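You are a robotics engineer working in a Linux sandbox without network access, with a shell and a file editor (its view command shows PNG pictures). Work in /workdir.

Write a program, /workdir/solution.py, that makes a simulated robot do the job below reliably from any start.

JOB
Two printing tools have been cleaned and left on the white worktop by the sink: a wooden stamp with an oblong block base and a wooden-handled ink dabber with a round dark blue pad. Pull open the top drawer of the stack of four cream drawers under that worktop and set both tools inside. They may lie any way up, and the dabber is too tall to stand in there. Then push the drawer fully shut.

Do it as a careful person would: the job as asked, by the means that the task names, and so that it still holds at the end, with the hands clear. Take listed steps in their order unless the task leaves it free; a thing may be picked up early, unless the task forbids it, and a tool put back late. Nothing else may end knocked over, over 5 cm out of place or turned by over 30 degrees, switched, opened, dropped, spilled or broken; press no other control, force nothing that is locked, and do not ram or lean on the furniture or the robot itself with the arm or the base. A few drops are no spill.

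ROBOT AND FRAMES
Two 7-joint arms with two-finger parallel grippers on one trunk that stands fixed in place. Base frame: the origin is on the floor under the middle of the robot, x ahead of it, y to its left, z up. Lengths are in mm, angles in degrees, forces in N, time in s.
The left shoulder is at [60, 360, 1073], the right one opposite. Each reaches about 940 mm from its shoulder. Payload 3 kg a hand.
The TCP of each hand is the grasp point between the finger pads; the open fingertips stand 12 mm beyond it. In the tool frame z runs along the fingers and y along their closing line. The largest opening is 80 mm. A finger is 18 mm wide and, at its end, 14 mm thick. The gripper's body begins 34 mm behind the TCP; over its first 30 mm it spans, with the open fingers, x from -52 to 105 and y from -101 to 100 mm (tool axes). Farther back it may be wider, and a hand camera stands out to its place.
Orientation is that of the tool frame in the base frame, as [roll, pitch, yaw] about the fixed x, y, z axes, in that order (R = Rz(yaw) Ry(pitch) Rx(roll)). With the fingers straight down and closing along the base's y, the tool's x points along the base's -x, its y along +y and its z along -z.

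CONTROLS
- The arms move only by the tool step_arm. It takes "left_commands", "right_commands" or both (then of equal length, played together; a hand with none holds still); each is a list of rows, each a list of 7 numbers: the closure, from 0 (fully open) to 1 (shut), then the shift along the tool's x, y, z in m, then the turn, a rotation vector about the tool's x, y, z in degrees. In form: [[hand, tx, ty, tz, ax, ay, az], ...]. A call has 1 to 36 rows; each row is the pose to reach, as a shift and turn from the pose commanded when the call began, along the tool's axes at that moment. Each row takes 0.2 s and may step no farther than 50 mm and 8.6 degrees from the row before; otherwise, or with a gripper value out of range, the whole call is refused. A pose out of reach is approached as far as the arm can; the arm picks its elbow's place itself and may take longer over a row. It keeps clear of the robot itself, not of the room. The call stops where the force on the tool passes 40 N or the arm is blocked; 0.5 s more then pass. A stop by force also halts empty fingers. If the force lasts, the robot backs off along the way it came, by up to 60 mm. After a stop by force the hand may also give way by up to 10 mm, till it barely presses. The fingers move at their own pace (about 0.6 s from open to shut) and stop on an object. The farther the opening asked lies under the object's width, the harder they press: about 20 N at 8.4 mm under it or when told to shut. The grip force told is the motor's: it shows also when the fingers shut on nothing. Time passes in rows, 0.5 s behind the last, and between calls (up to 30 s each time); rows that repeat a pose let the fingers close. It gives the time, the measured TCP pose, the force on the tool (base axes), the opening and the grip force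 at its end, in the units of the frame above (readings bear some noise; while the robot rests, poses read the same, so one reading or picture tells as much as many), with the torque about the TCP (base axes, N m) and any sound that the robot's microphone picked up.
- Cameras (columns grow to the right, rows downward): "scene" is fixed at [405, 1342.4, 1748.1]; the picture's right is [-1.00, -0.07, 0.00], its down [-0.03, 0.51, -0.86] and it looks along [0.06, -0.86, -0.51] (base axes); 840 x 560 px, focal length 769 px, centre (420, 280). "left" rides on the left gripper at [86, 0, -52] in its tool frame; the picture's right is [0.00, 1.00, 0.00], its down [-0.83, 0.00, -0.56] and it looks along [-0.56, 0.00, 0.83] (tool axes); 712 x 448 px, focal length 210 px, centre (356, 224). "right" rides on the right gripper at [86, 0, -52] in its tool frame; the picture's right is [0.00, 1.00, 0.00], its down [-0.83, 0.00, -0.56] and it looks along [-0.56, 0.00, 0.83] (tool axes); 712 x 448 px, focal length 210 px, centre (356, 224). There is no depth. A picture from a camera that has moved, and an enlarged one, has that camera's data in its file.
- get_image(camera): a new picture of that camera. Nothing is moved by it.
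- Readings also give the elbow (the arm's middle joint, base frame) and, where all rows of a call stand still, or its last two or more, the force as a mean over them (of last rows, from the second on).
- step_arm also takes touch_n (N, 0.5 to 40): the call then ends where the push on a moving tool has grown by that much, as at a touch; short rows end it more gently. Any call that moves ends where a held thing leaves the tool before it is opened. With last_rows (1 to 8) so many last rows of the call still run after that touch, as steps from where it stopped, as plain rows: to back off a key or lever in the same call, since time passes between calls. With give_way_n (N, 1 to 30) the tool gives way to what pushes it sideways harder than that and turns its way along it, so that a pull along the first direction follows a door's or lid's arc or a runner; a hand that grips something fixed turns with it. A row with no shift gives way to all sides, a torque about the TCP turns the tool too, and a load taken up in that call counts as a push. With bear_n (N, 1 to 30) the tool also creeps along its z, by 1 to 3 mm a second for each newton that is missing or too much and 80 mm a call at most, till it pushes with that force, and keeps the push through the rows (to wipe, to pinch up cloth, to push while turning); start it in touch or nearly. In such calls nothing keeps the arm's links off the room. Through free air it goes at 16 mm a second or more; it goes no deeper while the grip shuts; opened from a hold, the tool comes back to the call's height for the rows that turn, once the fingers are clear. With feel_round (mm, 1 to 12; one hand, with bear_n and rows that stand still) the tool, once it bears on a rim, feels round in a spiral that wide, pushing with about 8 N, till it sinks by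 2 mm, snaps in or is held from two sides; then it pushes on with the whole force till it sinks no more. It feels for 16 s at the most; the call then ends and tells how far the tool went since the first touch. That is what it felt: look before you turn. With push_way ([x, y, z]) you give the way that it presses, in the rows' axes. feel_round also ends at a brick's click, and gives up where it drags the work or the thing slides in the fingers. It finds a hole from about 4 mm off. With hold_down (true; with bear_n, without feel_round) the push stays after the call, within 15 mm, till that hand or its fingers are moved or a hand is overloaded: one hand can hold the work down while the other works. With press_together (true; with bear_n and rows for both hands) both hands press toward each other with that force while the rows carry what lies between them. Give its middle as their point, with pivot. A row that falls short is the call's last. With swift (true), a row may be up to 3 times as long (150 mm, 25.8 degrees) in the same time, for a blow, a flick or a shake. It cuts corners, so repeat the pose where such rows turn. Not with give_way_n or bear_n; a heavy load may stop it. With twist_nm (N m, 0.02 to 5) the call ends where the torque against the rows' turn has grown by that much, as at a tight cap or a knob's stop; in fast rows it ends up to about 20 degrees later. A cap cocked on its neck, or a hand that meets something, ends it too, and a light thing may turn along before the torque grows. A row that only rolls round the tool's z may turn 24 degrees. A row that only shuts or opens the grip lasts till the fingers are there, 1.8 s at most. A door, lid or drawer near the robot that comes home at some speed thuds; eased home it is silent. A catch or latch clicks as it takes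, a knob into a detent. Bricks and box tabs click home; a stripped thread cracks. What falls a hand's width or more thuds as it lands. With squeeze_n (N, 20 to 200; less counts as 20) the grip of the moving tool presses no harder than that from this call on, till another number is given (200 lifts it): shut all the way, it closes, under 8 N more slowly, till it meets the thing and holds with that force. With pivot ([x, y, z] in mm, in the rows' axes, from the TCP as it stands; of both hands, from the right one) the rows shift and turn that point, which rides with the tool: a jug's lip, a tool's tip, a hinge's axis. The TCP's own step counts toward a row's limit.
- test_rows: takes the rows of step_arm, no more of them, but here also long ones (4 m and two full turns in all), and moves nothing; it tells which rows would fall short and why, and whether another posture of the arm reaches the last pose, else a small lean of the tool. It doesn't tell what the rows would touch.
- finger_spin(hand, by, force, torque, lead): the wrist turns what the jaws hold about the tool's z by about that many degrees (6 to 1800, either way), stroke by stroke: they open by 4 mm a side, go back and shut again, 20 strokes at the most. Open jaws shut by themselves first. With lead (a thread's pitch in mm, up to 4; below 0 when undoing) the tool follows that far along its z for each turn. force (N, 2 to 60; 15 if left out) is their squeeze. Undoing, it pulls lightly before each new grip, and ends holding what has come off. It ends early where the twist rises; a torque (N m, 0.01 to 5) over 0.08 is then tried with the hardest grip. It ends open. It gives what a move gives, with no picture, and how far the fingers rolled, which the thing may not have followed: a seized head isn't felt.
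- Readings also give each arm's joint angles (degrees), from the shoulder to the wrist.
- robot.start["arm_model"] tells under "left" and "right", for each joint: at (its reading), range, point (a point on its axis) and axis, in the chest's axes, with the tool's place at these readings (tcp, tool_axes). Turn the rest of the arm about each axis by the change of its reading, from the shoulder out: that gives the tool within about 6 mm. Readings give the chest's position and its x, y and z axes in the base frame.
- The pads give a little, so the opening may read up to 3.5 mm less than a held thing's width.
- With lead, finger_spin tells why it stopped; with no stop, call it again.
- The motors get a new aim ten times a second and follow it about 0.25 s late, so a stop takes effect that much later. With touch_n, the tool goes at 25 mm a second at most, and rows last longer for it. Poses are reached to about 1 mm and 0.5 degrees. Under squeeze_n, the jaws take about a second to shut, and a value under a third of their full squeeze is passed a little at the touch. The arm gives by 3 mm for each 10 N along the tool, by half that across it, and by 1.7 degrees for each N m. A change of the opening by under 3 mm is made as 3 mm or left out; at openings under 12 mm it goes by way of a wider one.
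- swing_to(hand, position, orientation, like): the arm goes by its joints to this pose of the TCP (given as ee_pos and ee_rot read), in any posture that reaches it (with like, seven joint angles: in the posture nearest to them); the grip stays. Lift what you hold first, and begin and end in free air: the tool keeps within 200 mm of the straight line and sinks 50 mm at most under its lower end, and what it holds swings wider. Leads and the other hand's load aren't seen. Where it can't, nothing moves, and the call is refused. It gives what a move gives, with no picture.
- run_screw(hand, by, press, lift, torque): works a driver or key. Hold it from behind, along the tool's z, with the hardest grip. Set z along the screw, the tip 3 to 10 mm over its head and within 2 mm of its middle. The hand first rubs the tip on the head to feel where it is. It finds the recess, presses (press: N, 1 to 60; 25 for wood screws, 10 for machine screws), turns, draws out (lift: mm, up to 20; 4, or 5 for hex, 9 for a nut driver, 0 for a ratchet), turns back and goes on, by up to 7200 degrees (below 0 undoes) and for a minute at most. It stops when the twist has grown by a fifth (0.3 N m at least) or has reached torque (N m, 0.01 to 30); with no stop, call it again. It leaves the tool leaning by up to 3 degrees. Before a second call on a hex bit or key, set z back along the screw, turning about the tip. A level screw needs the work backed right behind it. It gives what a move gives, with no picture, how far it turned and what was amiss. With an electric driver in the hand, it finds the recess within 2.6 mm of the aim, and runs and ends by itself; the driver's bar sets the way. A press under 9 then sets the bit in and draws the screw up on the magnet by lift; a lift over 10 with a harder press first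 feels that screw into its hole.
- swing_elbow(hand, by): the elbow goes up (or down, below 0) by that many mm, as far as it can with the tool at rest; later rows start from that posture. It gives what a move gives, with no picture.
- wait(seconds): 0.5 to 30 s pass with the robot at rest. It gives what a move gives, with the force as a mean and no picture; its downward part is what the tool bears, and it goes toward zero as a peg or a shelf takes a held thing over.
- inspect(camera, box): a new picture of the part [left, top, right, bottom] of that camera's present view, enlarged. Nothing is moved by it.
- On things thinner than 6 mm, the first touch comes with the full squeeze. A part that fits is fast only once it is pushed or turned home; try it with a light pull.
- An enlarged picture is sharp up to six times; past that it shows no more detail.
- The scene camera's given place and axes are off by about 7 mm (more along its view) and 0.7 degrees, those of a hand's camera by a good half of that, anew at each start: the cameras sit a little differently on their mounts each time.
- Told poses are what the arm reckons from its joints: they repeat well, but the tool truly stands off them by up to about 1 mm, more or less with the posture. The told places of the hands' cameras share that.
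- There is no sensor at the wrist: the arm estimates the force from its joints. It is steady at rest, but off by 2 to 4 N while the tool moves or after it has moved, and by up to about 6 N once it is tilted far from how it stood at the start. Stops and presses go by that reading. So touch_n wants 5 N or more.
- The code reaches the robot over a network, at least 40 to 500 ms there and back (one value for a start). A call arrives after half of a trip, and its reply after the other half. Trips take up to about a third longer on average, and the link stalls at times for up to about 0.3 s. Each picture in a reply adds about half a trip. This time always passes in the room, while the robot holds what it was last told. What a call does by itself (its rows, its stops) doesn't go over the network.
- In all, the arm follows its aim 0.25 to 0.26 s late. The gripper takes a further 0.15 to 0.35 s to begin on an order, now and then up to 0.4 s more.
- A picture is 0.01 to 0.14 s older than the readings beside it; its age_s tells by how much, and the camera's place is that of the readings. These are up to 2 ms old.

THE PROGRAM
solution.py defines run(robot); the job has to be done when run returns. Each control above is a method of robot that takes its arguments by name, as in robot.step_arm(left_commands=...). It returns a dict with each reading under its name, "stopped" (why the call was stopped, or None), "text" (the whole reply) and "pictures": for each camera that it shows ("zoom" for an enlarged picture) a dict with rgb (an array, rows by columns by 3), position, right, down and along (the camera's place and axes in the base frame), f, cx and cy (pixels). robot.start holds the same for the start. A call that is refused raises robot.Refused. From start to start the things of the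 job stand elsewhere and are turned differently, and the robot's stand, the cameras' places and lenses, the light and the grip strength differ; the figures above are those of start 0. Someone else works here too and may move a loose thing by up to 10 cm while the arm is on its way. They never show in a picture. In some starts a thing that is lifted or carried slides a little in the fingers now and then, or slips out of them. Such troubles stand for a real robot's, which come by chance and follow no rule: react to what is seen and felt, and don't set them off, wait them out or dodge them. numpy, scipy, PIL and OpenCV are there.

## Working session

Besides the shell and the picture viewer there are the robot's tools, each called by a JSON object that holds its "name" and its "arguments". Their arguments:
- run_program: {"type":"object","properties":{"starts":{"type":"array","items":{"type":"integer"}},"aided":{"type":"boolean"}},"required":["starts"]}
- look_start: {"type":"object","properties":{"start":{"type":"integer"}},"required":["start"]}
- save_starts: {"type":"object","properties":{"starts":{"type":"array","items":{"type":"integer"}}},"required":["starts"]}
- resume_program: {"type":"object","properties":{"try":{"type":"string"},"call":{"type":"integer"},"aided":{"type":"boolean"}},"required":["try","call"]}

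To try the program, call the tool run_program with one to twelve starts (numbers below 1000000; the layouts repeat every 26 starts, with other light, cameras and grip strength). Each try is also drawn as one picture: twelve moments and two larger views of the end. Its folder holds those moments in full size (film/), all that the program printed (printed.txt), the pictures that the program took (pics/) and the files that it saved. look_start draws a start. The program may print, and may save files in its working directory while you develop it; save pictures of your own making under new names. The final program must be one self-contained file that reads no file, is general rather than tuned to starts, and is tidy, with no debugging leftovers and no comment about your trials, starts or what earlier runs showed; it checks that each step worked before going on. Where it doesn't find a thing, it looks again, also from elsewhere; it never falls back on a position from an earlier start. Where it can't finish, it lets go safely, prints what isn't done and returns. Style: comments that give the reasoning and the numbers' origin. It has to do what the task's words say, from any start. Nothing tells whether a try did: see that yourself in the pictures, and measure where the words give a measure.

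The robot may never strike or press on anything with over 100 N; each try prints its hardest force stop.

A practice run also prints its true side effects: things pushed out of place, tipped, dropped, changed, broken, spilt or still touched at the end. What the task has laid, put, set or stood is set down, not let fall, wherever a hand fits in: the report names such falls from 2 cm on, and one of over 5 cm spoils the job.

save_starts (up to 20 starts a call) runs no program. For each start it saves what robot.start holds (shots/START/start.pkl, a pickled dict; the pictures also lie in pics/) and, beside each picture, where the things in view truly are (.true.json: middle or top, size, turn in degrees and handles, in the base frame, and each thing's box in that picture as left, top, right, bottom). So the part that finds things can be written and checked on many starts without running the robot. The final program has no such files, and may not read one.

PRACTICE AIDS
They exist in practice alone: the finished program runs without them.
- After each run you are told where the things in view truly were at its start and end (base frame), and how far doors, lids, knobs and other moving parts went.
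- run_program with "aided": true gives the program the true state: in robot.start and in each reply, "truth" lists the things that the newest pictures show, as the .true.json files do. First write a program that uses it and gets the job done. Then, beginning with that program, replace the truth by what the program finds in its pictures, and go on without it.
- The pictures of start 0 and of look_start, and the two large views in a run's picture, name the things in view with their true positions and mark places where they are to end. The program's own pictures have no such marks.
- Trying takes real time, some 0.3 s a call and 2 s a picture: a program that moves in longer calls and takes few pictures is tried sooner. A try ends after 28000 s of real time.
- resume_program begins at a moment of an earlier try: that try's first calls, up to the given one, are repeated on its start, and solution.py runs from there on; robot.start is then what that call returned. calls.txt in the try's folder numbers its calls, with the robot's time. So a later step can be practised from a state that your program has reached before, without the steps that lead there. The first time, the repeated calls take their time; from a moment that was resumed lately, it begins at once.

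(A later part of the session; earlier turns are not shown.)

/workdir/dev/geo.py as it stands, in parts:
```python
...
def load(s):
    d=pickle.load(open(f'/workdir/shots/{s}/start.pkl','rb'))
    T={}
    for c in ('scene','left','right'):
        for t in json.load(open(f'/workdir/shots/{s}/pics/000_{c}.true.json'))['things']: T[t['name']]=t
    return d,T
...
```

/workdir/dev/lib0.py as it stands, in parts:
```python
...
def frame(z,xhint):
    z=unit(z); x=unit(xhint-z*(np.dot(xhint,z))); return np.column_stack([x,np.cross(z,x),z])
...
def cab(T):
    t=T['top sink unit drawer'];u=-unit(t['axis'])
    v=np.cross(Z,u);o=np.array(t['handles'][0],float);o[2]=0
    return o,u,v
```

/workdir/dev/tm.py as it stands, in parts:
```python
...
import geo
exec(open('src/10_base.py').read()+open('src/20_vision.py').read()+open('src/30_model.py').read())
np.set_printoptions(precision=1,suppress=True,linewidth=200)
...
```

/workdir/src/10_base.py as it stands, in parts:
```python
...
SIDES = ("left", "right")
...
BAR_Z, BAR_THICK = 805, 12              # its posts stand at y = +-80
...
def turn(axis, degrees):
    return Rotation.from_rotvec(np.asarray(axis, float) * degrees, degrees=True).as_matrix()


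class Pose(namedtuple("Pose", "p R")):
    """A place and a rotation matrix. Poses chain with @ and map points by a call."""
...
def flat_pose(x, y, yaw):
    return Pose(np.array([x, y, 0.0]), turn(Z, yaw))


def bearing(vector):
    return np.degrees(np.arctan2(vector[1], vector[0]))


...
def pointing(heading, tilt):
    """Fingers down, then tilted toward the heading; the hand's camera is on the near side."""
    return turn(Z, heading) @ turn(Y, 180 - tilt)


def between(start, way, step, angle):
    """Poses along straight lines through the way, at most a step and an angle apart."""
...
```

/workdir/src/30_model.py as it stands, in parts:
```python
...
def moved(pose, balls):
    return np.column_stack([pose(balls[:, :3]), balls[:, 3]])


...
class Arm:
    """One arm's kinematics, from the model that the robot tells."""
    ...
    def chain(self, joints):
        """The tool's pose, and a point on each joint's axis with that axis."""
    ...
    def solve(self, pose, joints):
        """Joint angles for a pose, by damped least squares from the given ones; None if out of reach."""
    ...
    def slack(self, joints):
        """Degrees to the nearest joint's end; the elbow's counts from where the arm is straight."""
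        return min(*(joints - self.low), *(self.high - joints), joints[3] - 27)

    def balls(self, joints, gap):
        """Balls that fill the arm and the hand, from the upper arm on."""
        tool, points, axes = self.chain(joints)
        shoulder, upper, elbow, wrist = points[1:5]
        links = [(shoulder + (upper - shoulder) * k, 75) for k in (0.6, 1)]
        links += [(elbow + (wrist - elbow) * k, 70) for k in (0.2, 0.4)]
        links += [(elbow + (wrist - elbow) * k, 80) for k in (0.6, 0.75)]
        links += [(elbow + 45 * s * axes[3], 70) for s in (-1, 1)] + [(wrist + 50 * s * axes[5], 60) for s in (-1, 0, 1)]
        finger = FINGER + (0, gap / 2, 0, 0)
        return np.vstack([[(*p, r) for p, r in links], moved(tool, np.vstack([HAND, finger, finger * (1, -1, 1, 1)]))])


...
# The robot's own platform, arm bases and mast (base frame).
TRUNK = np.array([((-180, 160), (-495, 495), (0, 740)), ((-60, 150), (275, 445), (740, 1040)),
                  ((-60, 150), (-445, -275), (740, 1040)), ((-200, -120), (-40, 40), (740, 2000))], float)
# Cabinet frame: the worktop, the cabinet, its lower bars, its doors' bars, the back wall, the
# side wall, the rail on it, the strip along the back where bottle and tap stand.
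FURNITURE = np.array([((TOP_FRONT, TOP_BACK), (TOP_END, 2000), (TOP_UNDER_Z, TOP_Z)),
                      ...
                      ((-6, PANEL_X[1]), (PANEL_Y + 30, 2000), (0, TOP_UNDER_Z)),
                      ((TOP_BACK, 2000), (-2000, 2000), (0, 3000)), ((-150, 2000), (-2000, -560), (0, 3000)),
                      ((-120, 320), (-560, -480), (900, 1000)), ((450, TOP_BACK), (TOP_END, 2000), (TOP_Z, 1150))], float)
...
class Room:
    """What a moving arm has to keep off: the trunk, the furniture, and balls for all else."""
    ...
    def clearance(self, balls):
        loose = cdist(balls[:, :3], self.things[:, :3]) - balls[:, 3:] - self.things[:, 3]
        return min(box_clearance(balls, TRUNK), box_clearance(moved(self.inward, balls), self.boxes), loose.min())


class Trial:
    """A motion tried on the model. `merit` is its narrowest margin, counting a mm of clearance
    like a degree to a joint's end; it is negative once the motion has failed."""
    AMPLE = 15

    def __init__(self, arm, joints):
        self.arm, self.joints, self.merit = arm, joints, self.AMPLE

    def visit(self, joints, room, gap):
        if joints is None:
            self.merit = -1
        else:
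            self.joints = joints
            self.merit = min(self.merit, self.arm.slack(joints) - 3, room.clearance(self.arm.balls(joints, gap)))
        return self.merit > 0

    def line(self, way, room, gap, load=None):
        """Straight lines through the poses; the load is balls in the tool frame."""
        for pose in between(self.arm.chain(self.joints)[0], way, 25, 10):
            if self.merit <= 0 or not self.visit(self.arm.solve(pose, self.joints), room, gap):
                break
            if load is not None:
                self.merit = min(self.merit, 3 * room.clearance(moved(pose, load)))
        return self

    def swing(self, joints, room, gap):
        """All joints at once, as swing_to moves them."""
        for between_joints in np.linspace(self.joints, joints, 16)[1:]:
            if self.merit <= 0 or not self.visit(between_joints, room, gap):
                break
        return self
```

View /workdir/dev/a.png

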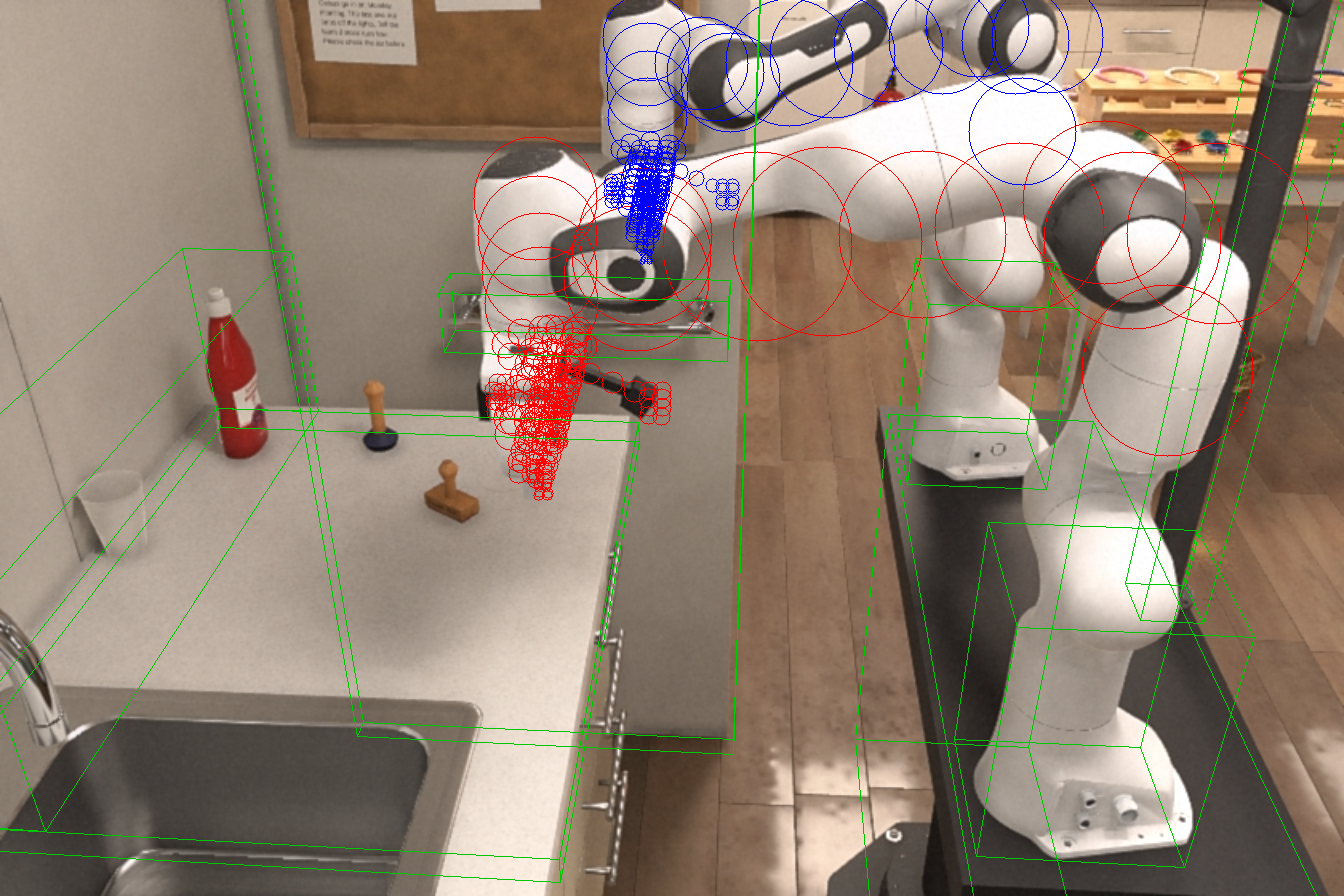

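```bash
cd /workdir; python - <<'E'
p='src/30_model.py';s=open(p).read()
s=s.replace('''        links += [(elbow + (wrist - elbow) * k, 70) for k in (0.2, 0.4)]
        links += [(elbow + (wrist - elbow) * k, 80) for k in (0.6, 0.75)]
''','''        # The forearm runs along the fifth axis, which passes the elbow at 82 mm.
        forearm = axes[4] * ((elbow - wrist) @ axes[4])
        links += [(wrist + forearm * k, radius) for k, radius in ((0.25, 85), (0.45, 80), (0.65, 70), (0.85, 70))]
''')
s=s.replace('((-180, 160), (-495, 495), (0, 740))','((-180, 170), (-495, 495), (0, 740))').replace('(-2000, -560), (0, 3000)','(-2000, -545), (0, 3000)')
s=s.replace('''# side wall, the rail on it,''','''# side wall with its board, the rail on it,''')
old=s[s.index('class Trial:'):]
new='''class Trial:
    """A motion tried on the model, with its least clearance and its least slack in a joint."""

    def __init__(self, arm, joints):
        # More than 15 mm or 20 degrees to spare makes a motion no better.
        self.arm, self.joints, self.clearance, self.slack = arm, joints, 15, 20

    def __bool__(self):
        return bool(self.clearance > 0 and self.slack > 4)

    @property
    def merit(self):
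        return self.clearance + self.slack / 2

    def visit(self, joints, room, gap):
        if joints is None:
            self.slack = 0
        else:
            self.joints, self.slack = joints, min(self.slack, self.arm.slack(joints))
            self.clearance = min(self.clearance, room.clearance(self.arm.balls(joints, gap)))

    def line(self, way, room, gap, load=None):
        """Straight lines through the poses. The load is balls in the tool frame."""
        for pose in between(self.arm.chain(self.joints)[0], way, 25, 10):
            if self:
                self.visit(self.arm.solve(pose, self.joints), room, gap)
            if self and load is not None:
                self.clearance = min(self.clearance, room.clearance(moved(pose, load)))
        return self

    def swing(self, joints, room, gap):
        """All joints at once, as swing_to moves them."""
        for step in np.linspace(self.joints, joints, 16)[1:]:
            if self:
                self.visit(step, room, gap)
        return self


'''
s=s.replace(old,new)
open(p,'w').write(s)
E
cat > dev/tp1.py <<'E'
import sys; sys.path.insert(0,'dev')
from tm import *
import copy
def bar_pose(C,sign,v,psi,pm,o):
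    pitch=min(10+0.2*o,pm)
    R=turn(Y,pitch)@turn(Z,sign*psi)@np.column_stack([sign*Y,sign*Z,X])
    return C@Pose(np.array([-o,sign*v,BAR_Z]),R)
rng=np.random.default_rng(0)
seen=set()
for s in map(int,sys.argv[1:]):
    d,T=geo.load(s);o,u,vv=geo.cab(T);C=flat_pose(o[0],o[1],bearing(u));print('start',s,o)
    A={h:Arm(d,h) for h in SIDES};H={}
    for h,sg in zip(SIDES,(1,-1)):
        H[h]=A[h].solve(Pose(np.array([320,sg*330,1280.]),pointing(0,0)),np.array([0,-45,0,130,0,95,0.]))
    for h,oh,sg in (('left','right',1),('right','left',-1)):
        a=A[h];th=A[oh].balls(H[oh],80);res=[]
        for cam in (1,-1):
          for psi in (-30,-15,0,15,30):
            sols=[]
            for k in range(25):
                q=a.solve(bar_pose(C,sg*cam,0,psi,44,0),rng.uniform(a.low,a.high)*[.6,.6,.3,1,1,.7,.8])
                if q is not None and q[1]>-20 and abs(q[2])<70: sols.append(q)
            best=None
            for q in sols[:6]:
              for pm in (25,44):
                t=Trial(a,q);t.visit(q,Room(C,0,th),40);far=-1;m=0
                for op in range(20,321,20):
                    t.line([bar_pose(C,sg*cam,0,psi,pm,op)],Room(C,op,th),12)
                    if not t: break
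                    far=op;m=t.merit;qe=t.joints
                if far>0 and (best is None or (far,m)>best[:2]): best=(far,m,pm,q,qe,round(t.clearance),round(t.slack))
            if best: print('  ',h,'cam',cam,'psi',psi,best[0],round(best[1]),best[2],best[3].round(),best[4].round(),best[5:])
E
python dev/tp1.py 0 4 9 25
```

```text
start 0 [552. 123.   0.]
   left cam 1 psi -15 280 5 44 [  67.   38.  -30.  141. -156.   67.  107.] [  81.    5.  -22.  169. -139.   41.  100.] (2, 4)
   left cam 1 psi 0 320 10 44 [  60.   35.  -21.  137. -137.   65.   93.] [  75.    4.   -6.  168. -104.   43.   80.] (7, 6)
   left cam 1 psi 15 320 8 44 [   4.   42.   34.  135. -133.   91.   66.] [  2.  22.  67. 163. -88.  68.  67.] (2, 11)
   left cam 1 psi 30 280 11 25 [   4.   49.   40.  128. -120.  102.   62.] [ 11.  48.  60. 150. -88. 108.  77.] (-8, 20)
   left cam -1 psi -30 280 11 25 [  11.   45.   33.  127. -116.   97. -116.] [  19.   40.   54.  150.  -84.  100. -104.] (-8, 20)
   left cam -1 psi -15 320 8 44 [  -7.   48.   44.  136. -140.   98. -119.] [ -10.   41.   76.  163.  -96.   87. -114.] (3, 11)
   left cam -1 psi 0 320 10 44 [  60.   35.  -21.  137. -137.   65.  -88.] [  75.    4.   -6.  168. -104.   43. -100.] (7, 6)
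   left cam -1 psi 15 280 5 44 [  53.   34.  -19.  141. -159.   71.  -80.] [  65.    5.   -7.  169. -139.   42.  -81.] (2, 3)
   right cam 1 psi -30 280 6 25 [  78.   50.  -30.  112. -152.   51.  105.] [  98.   30.  -20.  137. -128.   52.   98.] (-8, 12)
   right cam 1 psi -15 320 13 44 [  54.   45.   -1.  110. -137.   61.   77.] [  61.   24.   16.  136. -105.   45.   74.] (3, 20)
   right cam 1 psi 0 320 17 44 [  15.   61.   44.  108. -142.   90.   49.] [  16.   59.   68.  131. -107.   92.   56.] (7, 20)
   right cam 1 psi 15 320 13 44 [  23.   65.   44.   98. -129.  100.   47.] [ 23.  64.  68. 120. -95. 103.  53.] (3, 20)
   right cam 1 psi 30 140 13 25 [  44.   63.   23.   83. -101.   97.   47.] [ 43.  54.  34.  99. -87.  98.  48.] (-3, 20)
   right cam -1 psi -30 140 13 25 [  53.   60.   11.   83.  -92.   90. -132.] [  53.   50.   21.  100.  -80.   90. -133.] (-3, 20)
   right cam -1 psi -15 320 13 44 [  18.   69.   49.   99. -134.  103. -136.] [  20.   71.   72.  120. -100.  110. -127.] (3, 20)
   right cam -1 psi 0 320 17 44 [  88.   57.  -38.  103.  -98.   43. -108.] [ 100.   27.  -20.  131.  -70.   39. -125.] (7, 20)
   right cam -1 psi 15 320 13 44 [  63.   46.  -11.  110. -134.   57.  -99.] [  73.   24.    4.  135. -103.   41. -105.] (3, 20)
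   right cam -1 psi 30 280 4 25 [  59.   44.  -10.  113. -157.   57.  -87.] [  73.   28.    4.  139. -131.   60.  -89.] (-8, 7)
start 4 [502.  73.   0.]
   left cam 1 psi -15 320 6 44 [  68.   34.  -22.  143. -147.   69.  100.] [  85.    6.   -3.  167. -113.   44.   95.] (2, 7)
   left cam 1 psi 0 320 12 44 [  63.   34.  -14.  139. -128.   69.   88.] [ 77.   8.   6. 163. -88.  46.  77.] (7, 11)
   left cam 1 psi 15 320 12 44 [  -7.   58.   53.  137. -139.  110.   57.] [ -0.  68.  77. 155. -97. 112.  69.] (3, 18)
   left cam 1 psi 30 220 13 25 [  15.   49.   39.  126. -110.  104.   65.] [ 20.  46.  55. 141. -85. 105.  73.] (-3, 20)
   left cam -1 psi -30 220 13 25 [  15.   49.   39.  126. -111.  104. -115.] [  19.   46.   56.  141.  -85.  106. -107.] (-3, 20)
   left cam -1 psi -15 320 12 44 [   8.   46.   41.  135. -127.   99. -114.] [   9.   40.   71.  155.  -85.   86. -110.] (3, 19)
   left cam -1 psi 0 320 12 44 [  26.   34.   20.  141. -137.   83. -103.] [  34.   11.   48.  163.  -91.   53. -103.] (7, 11)
   left cam -1 psi 15 320 6 44 [  75.   36.  -28.  142. -146.   67.  -77.] [  93.    6.  -11.  167. -113.   44.  -84.] (2, 7)
   right cam 1 psi -30 220 8 25 [  81.   43.  -29.  126. -152.   60.  106.] [  96.   26.  -19.  145. -133.   56.  101.] (-4, 11)
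   right cam 1 psi -15 320 12 44 [  31.   41.   22.  126. -145.   76.   72.] [  37.   26.   46.  146. -107.   58.   77.] (2, 19)
   right cam 1 psi 0 320 17 44 [  26.   47.   32.  121. -131.   87.   63.] [ 28.  38.  58. 139. -93.  76.  66.] (7, 20)
   right cam 1 psi 15 320 13 44 [  27.   54.   37.  113. -119.   98.   57.] [ 28.  50.  63. 130. -84.  93.  61.] (3, 20)
   right cam 1 psi 30 220 13 25 [  22.   67.   49.  102. -118.  116.   51.] [ 26.  69.  64. 115. -96. 125.  62.] (-4, 20)
   right cam -1 psi -30 220 13 25 [  40.   55.   27.  100.  -99.  100. -124.] [  44.   49.   42.  115.  -79.  103. -119.] (-4, 20)
   right cam -1 psi -15 320 13 44 [  66.   45.   -6.  111.  -96.   72. -116.] [  71.   26.   17.  132.  -62.   64. -127.] (3, 20)
   right cam -1 psi 0 320 17 44 [  12.   56.   45.  122. -140.   95. -124.] [  16.   57.   71.  140. -103.   94. -116.] (7, 20)
   right cam -1 psi 15 320 12 44 [  55.   39.   -1.  125. -137.   67.  -98.] [  65.   19.   19.  145. -103.   48. -100.] (2, 20)
   right cam -1 psi 30 220 9 25 [  97.   52.  -43.  125. -148.   53.  -64.] [ 117.   32.  -38.  144. -131.   48.  -71.] (-4, 13)
start 9 [ 502. -127.    0.]
   left cam 1 psi -30 220 9 25 [  85.   48.  -31.  118. -147.   54.  104.] [ 100.   31.  -22.  136. -128.   50.   98.] (-4, 13)
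   left cam 1 psi -15 320 13 44 [  48.   43.    9.  117. -136.   69.   73.] [  54.   27.   30.  136. -101.   53.   74.] (3, 20)
   left cam 1 psi 0 320 17 44 [  14.   63.   49.  114. -143.   98.   49.] [  19.   68.   73.  131. -109.  102.   58.] (7, 20)
   left cam 1 psi 15 320 12 44 [112.  75. -57. 104. -44.  37.  45.] [126.  38. -38. 125. -30.  48.  32.] (2, 20)
   left cam 1 psi 30 120 11 44 [  34.   68.   42.   89. -112.  112.   48.] [ 27.  64.  56. 101. -96. 109.  44.] (-9, 20)
   left cam -1 psi -30 120 11 44 [  31.   71.   46.   89. -117.  115. -133.] [  24.   68.   60.  101. -100.  113. -137.] (-9, 20)
   left cam -1 psi -15 320 13 44 [  29.   61.   40.  103. -121.  101. -128.] [  31.   59.   64.  119.  -88.  100. -123.] (3, 20)
   left cam -1 psi 0 320 17 44 [  26.   54.   37.  112. -132.   90. -124.] [  28.   50.   62.  130.  -97.   85. -119.] (7, 20)
   left cam -1 psi 15 320 13 44 [  32.   46.   25.  118. -143.   76. -113.] [  36.   34.   49.  137. -106.   64. -109.] (3, 20)
   left cam -1 psi 30 220 9 25 [  68.   42.  -14.  119. -151.   60.  -86.] [  79.   28.   -2.  137. -131.   58.  -88.] (-4, 13)
   right cam 1 psi -15 220 5 44 [  60.   32.  -20.  149. -155.   75.  102.] [  67.    5.  -11.  168. -142.   42.  100.] (2, 4)
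   right cam 1 psi 0 280 9 44 [  70.   34.  -24.  144. -132.   67.   96.] [  83.    4.  -11.  169. -102.   44.   81.] (7, 4)
   right cam 1 psi 15 320 7 44 [  21.   35.   23.  141. -124.   88.   75.] [ 27.  12.  54. 165. -75.  59.  69.] (2, 9)
   right cam 1 psi 30 220 13 25 [  -4.   55.   51.  135. -123.  114.   62.] [  1.  60.  66. 150. -96. 121.  75.] (-3, 20)
   right cam -1 psi -30 220 13 25 [  59.   36.   -9.  132.  -95.   74. -106.] [  68.   22.    7.  151.  -71.   73. -109.] (-4, 20)
   right cam -1 psi -15 320 7 44 [  23.   35.   22.  141. -123.   87. -105.] [  29.   12.   52.  165.  -75.   59. -111.] (2, 9)
   right cam -1 psi 0 280 9 44 [  59.   32.  -15.  145. -134.   71.  -88.] [  71.    4.    1.  169. -102.   44.  -99.] (7, 4)
start 25 [586. 194.   0.]
   left cam 1 psi -30 320 13 25 [  66.   41.  -32.  133. -124.   59.   99.] [ 84.  31. -13. 133. -86.  62.  85.] (3, 20)
   left cam 1 psi -15 320 20 25 [  14.   39.   20.  130. -120.   85.   75.] [ 32.  43.  41. 124. -88.  93.  78.] (10, 20)
   left cam 1 psi 0 320 24 25 [ 31.  40.   6. 122. -97.  81.  71.] [ 47.  41.  26. 115. -68.  90.  71.] (14, 20)
   left cam 1 psi 15 320 20 25 [ 57.  47. -20. 113. -68.  73.  61.] [ 71.  43.  -2. 105. -43.  87.  59.] (10, 20)
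   left cam 1 psi 30 320 13 25 [ 35.  51.   4. 100. -68.  95.  59.] [ 50.  52.  20.  92. -45. 107.  63.] (3, 20)
   left cam -1 psi -30 320 13 25 [  59.   54.  -24.  101.  -51.   81. -128.] [  72.   50.   -7.   94.  -30.   97. -127.] (3, 20)
   left cam -1 psi -15 320 20 25 [  46.   45.   -8.  112.  -74.   80. -117.] [  60.   44.   10.  105.  -49.   92. -117.] (10, 20)
   left cam -1 psi 0 320 24 25 [  24.   41.   14.  122. -100.   85. -109.] [  41.   44.   33.  114.  -72.   94. -108.] (14, 20)
   left cam -1 psi 15 320 20 25 [  38.   37.   -4.  129. -112.   73. -100.] [  54.   35.   18.  125.  -78.   79. -104.] (10, 20)
   left cam -1 psi 30 320 13 25 [  56.   38.  -23.  134. -127.   64.  -85.] [ 73.  31.  -2. 132. -89.  67. -95.] (3, 20)
   right cam 1 psi -30 320 13 25 [  1.  73.  52.  88. 112.  26.  96.] [-34.  47.  57. 148. 130.  35.  80.] (3, 20)
   right cam 1 psi -15 320 13 25 [ 40.  52.   4.  95. 157.  48. 102.] [ 36.  19.   5. 156. 158.  61.  97.] (10, 6)
   right cam 1 psi 15 320 17 25 [  72.   57.  -25.   93. -147.   42.   88.] [  89.   23.  -28.  154. -149.   55.   90.] (10, 13)
   right cam 1 psi 30 320 13 25 [  41.   55.   14.   94. -139.   63.   55.] [  41.   23.   20.  152. -130.   71.   67.] (3, 20)
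   right cam -1 psi -30 320 14 25 [  49.   54.    5.   93. -135.   59. -121.] [  53.   22.    9.  152. -128.   67. -111.] (4, 20)
   right cam -1 psi -15 320 16 25 [  67.   55.  -19.   94. -148.   44.  -96.] [  79.   21.  -20.  154. -150.   57.  -93.] (10, 13)
   right cam -1 psi 15 320 13 25 [ 21.  57.  26.  93. 152.  42. -92.] [  5.  23.  31. 155. 157.  56. -92.] (10, 7)
   right cam -1 psi 30 320 13 25 [ 54.  55. -15.  94. 143.  62. -56.] [ 55.  23. -19. 154. 137.  70. -68.] (3, 20)
```

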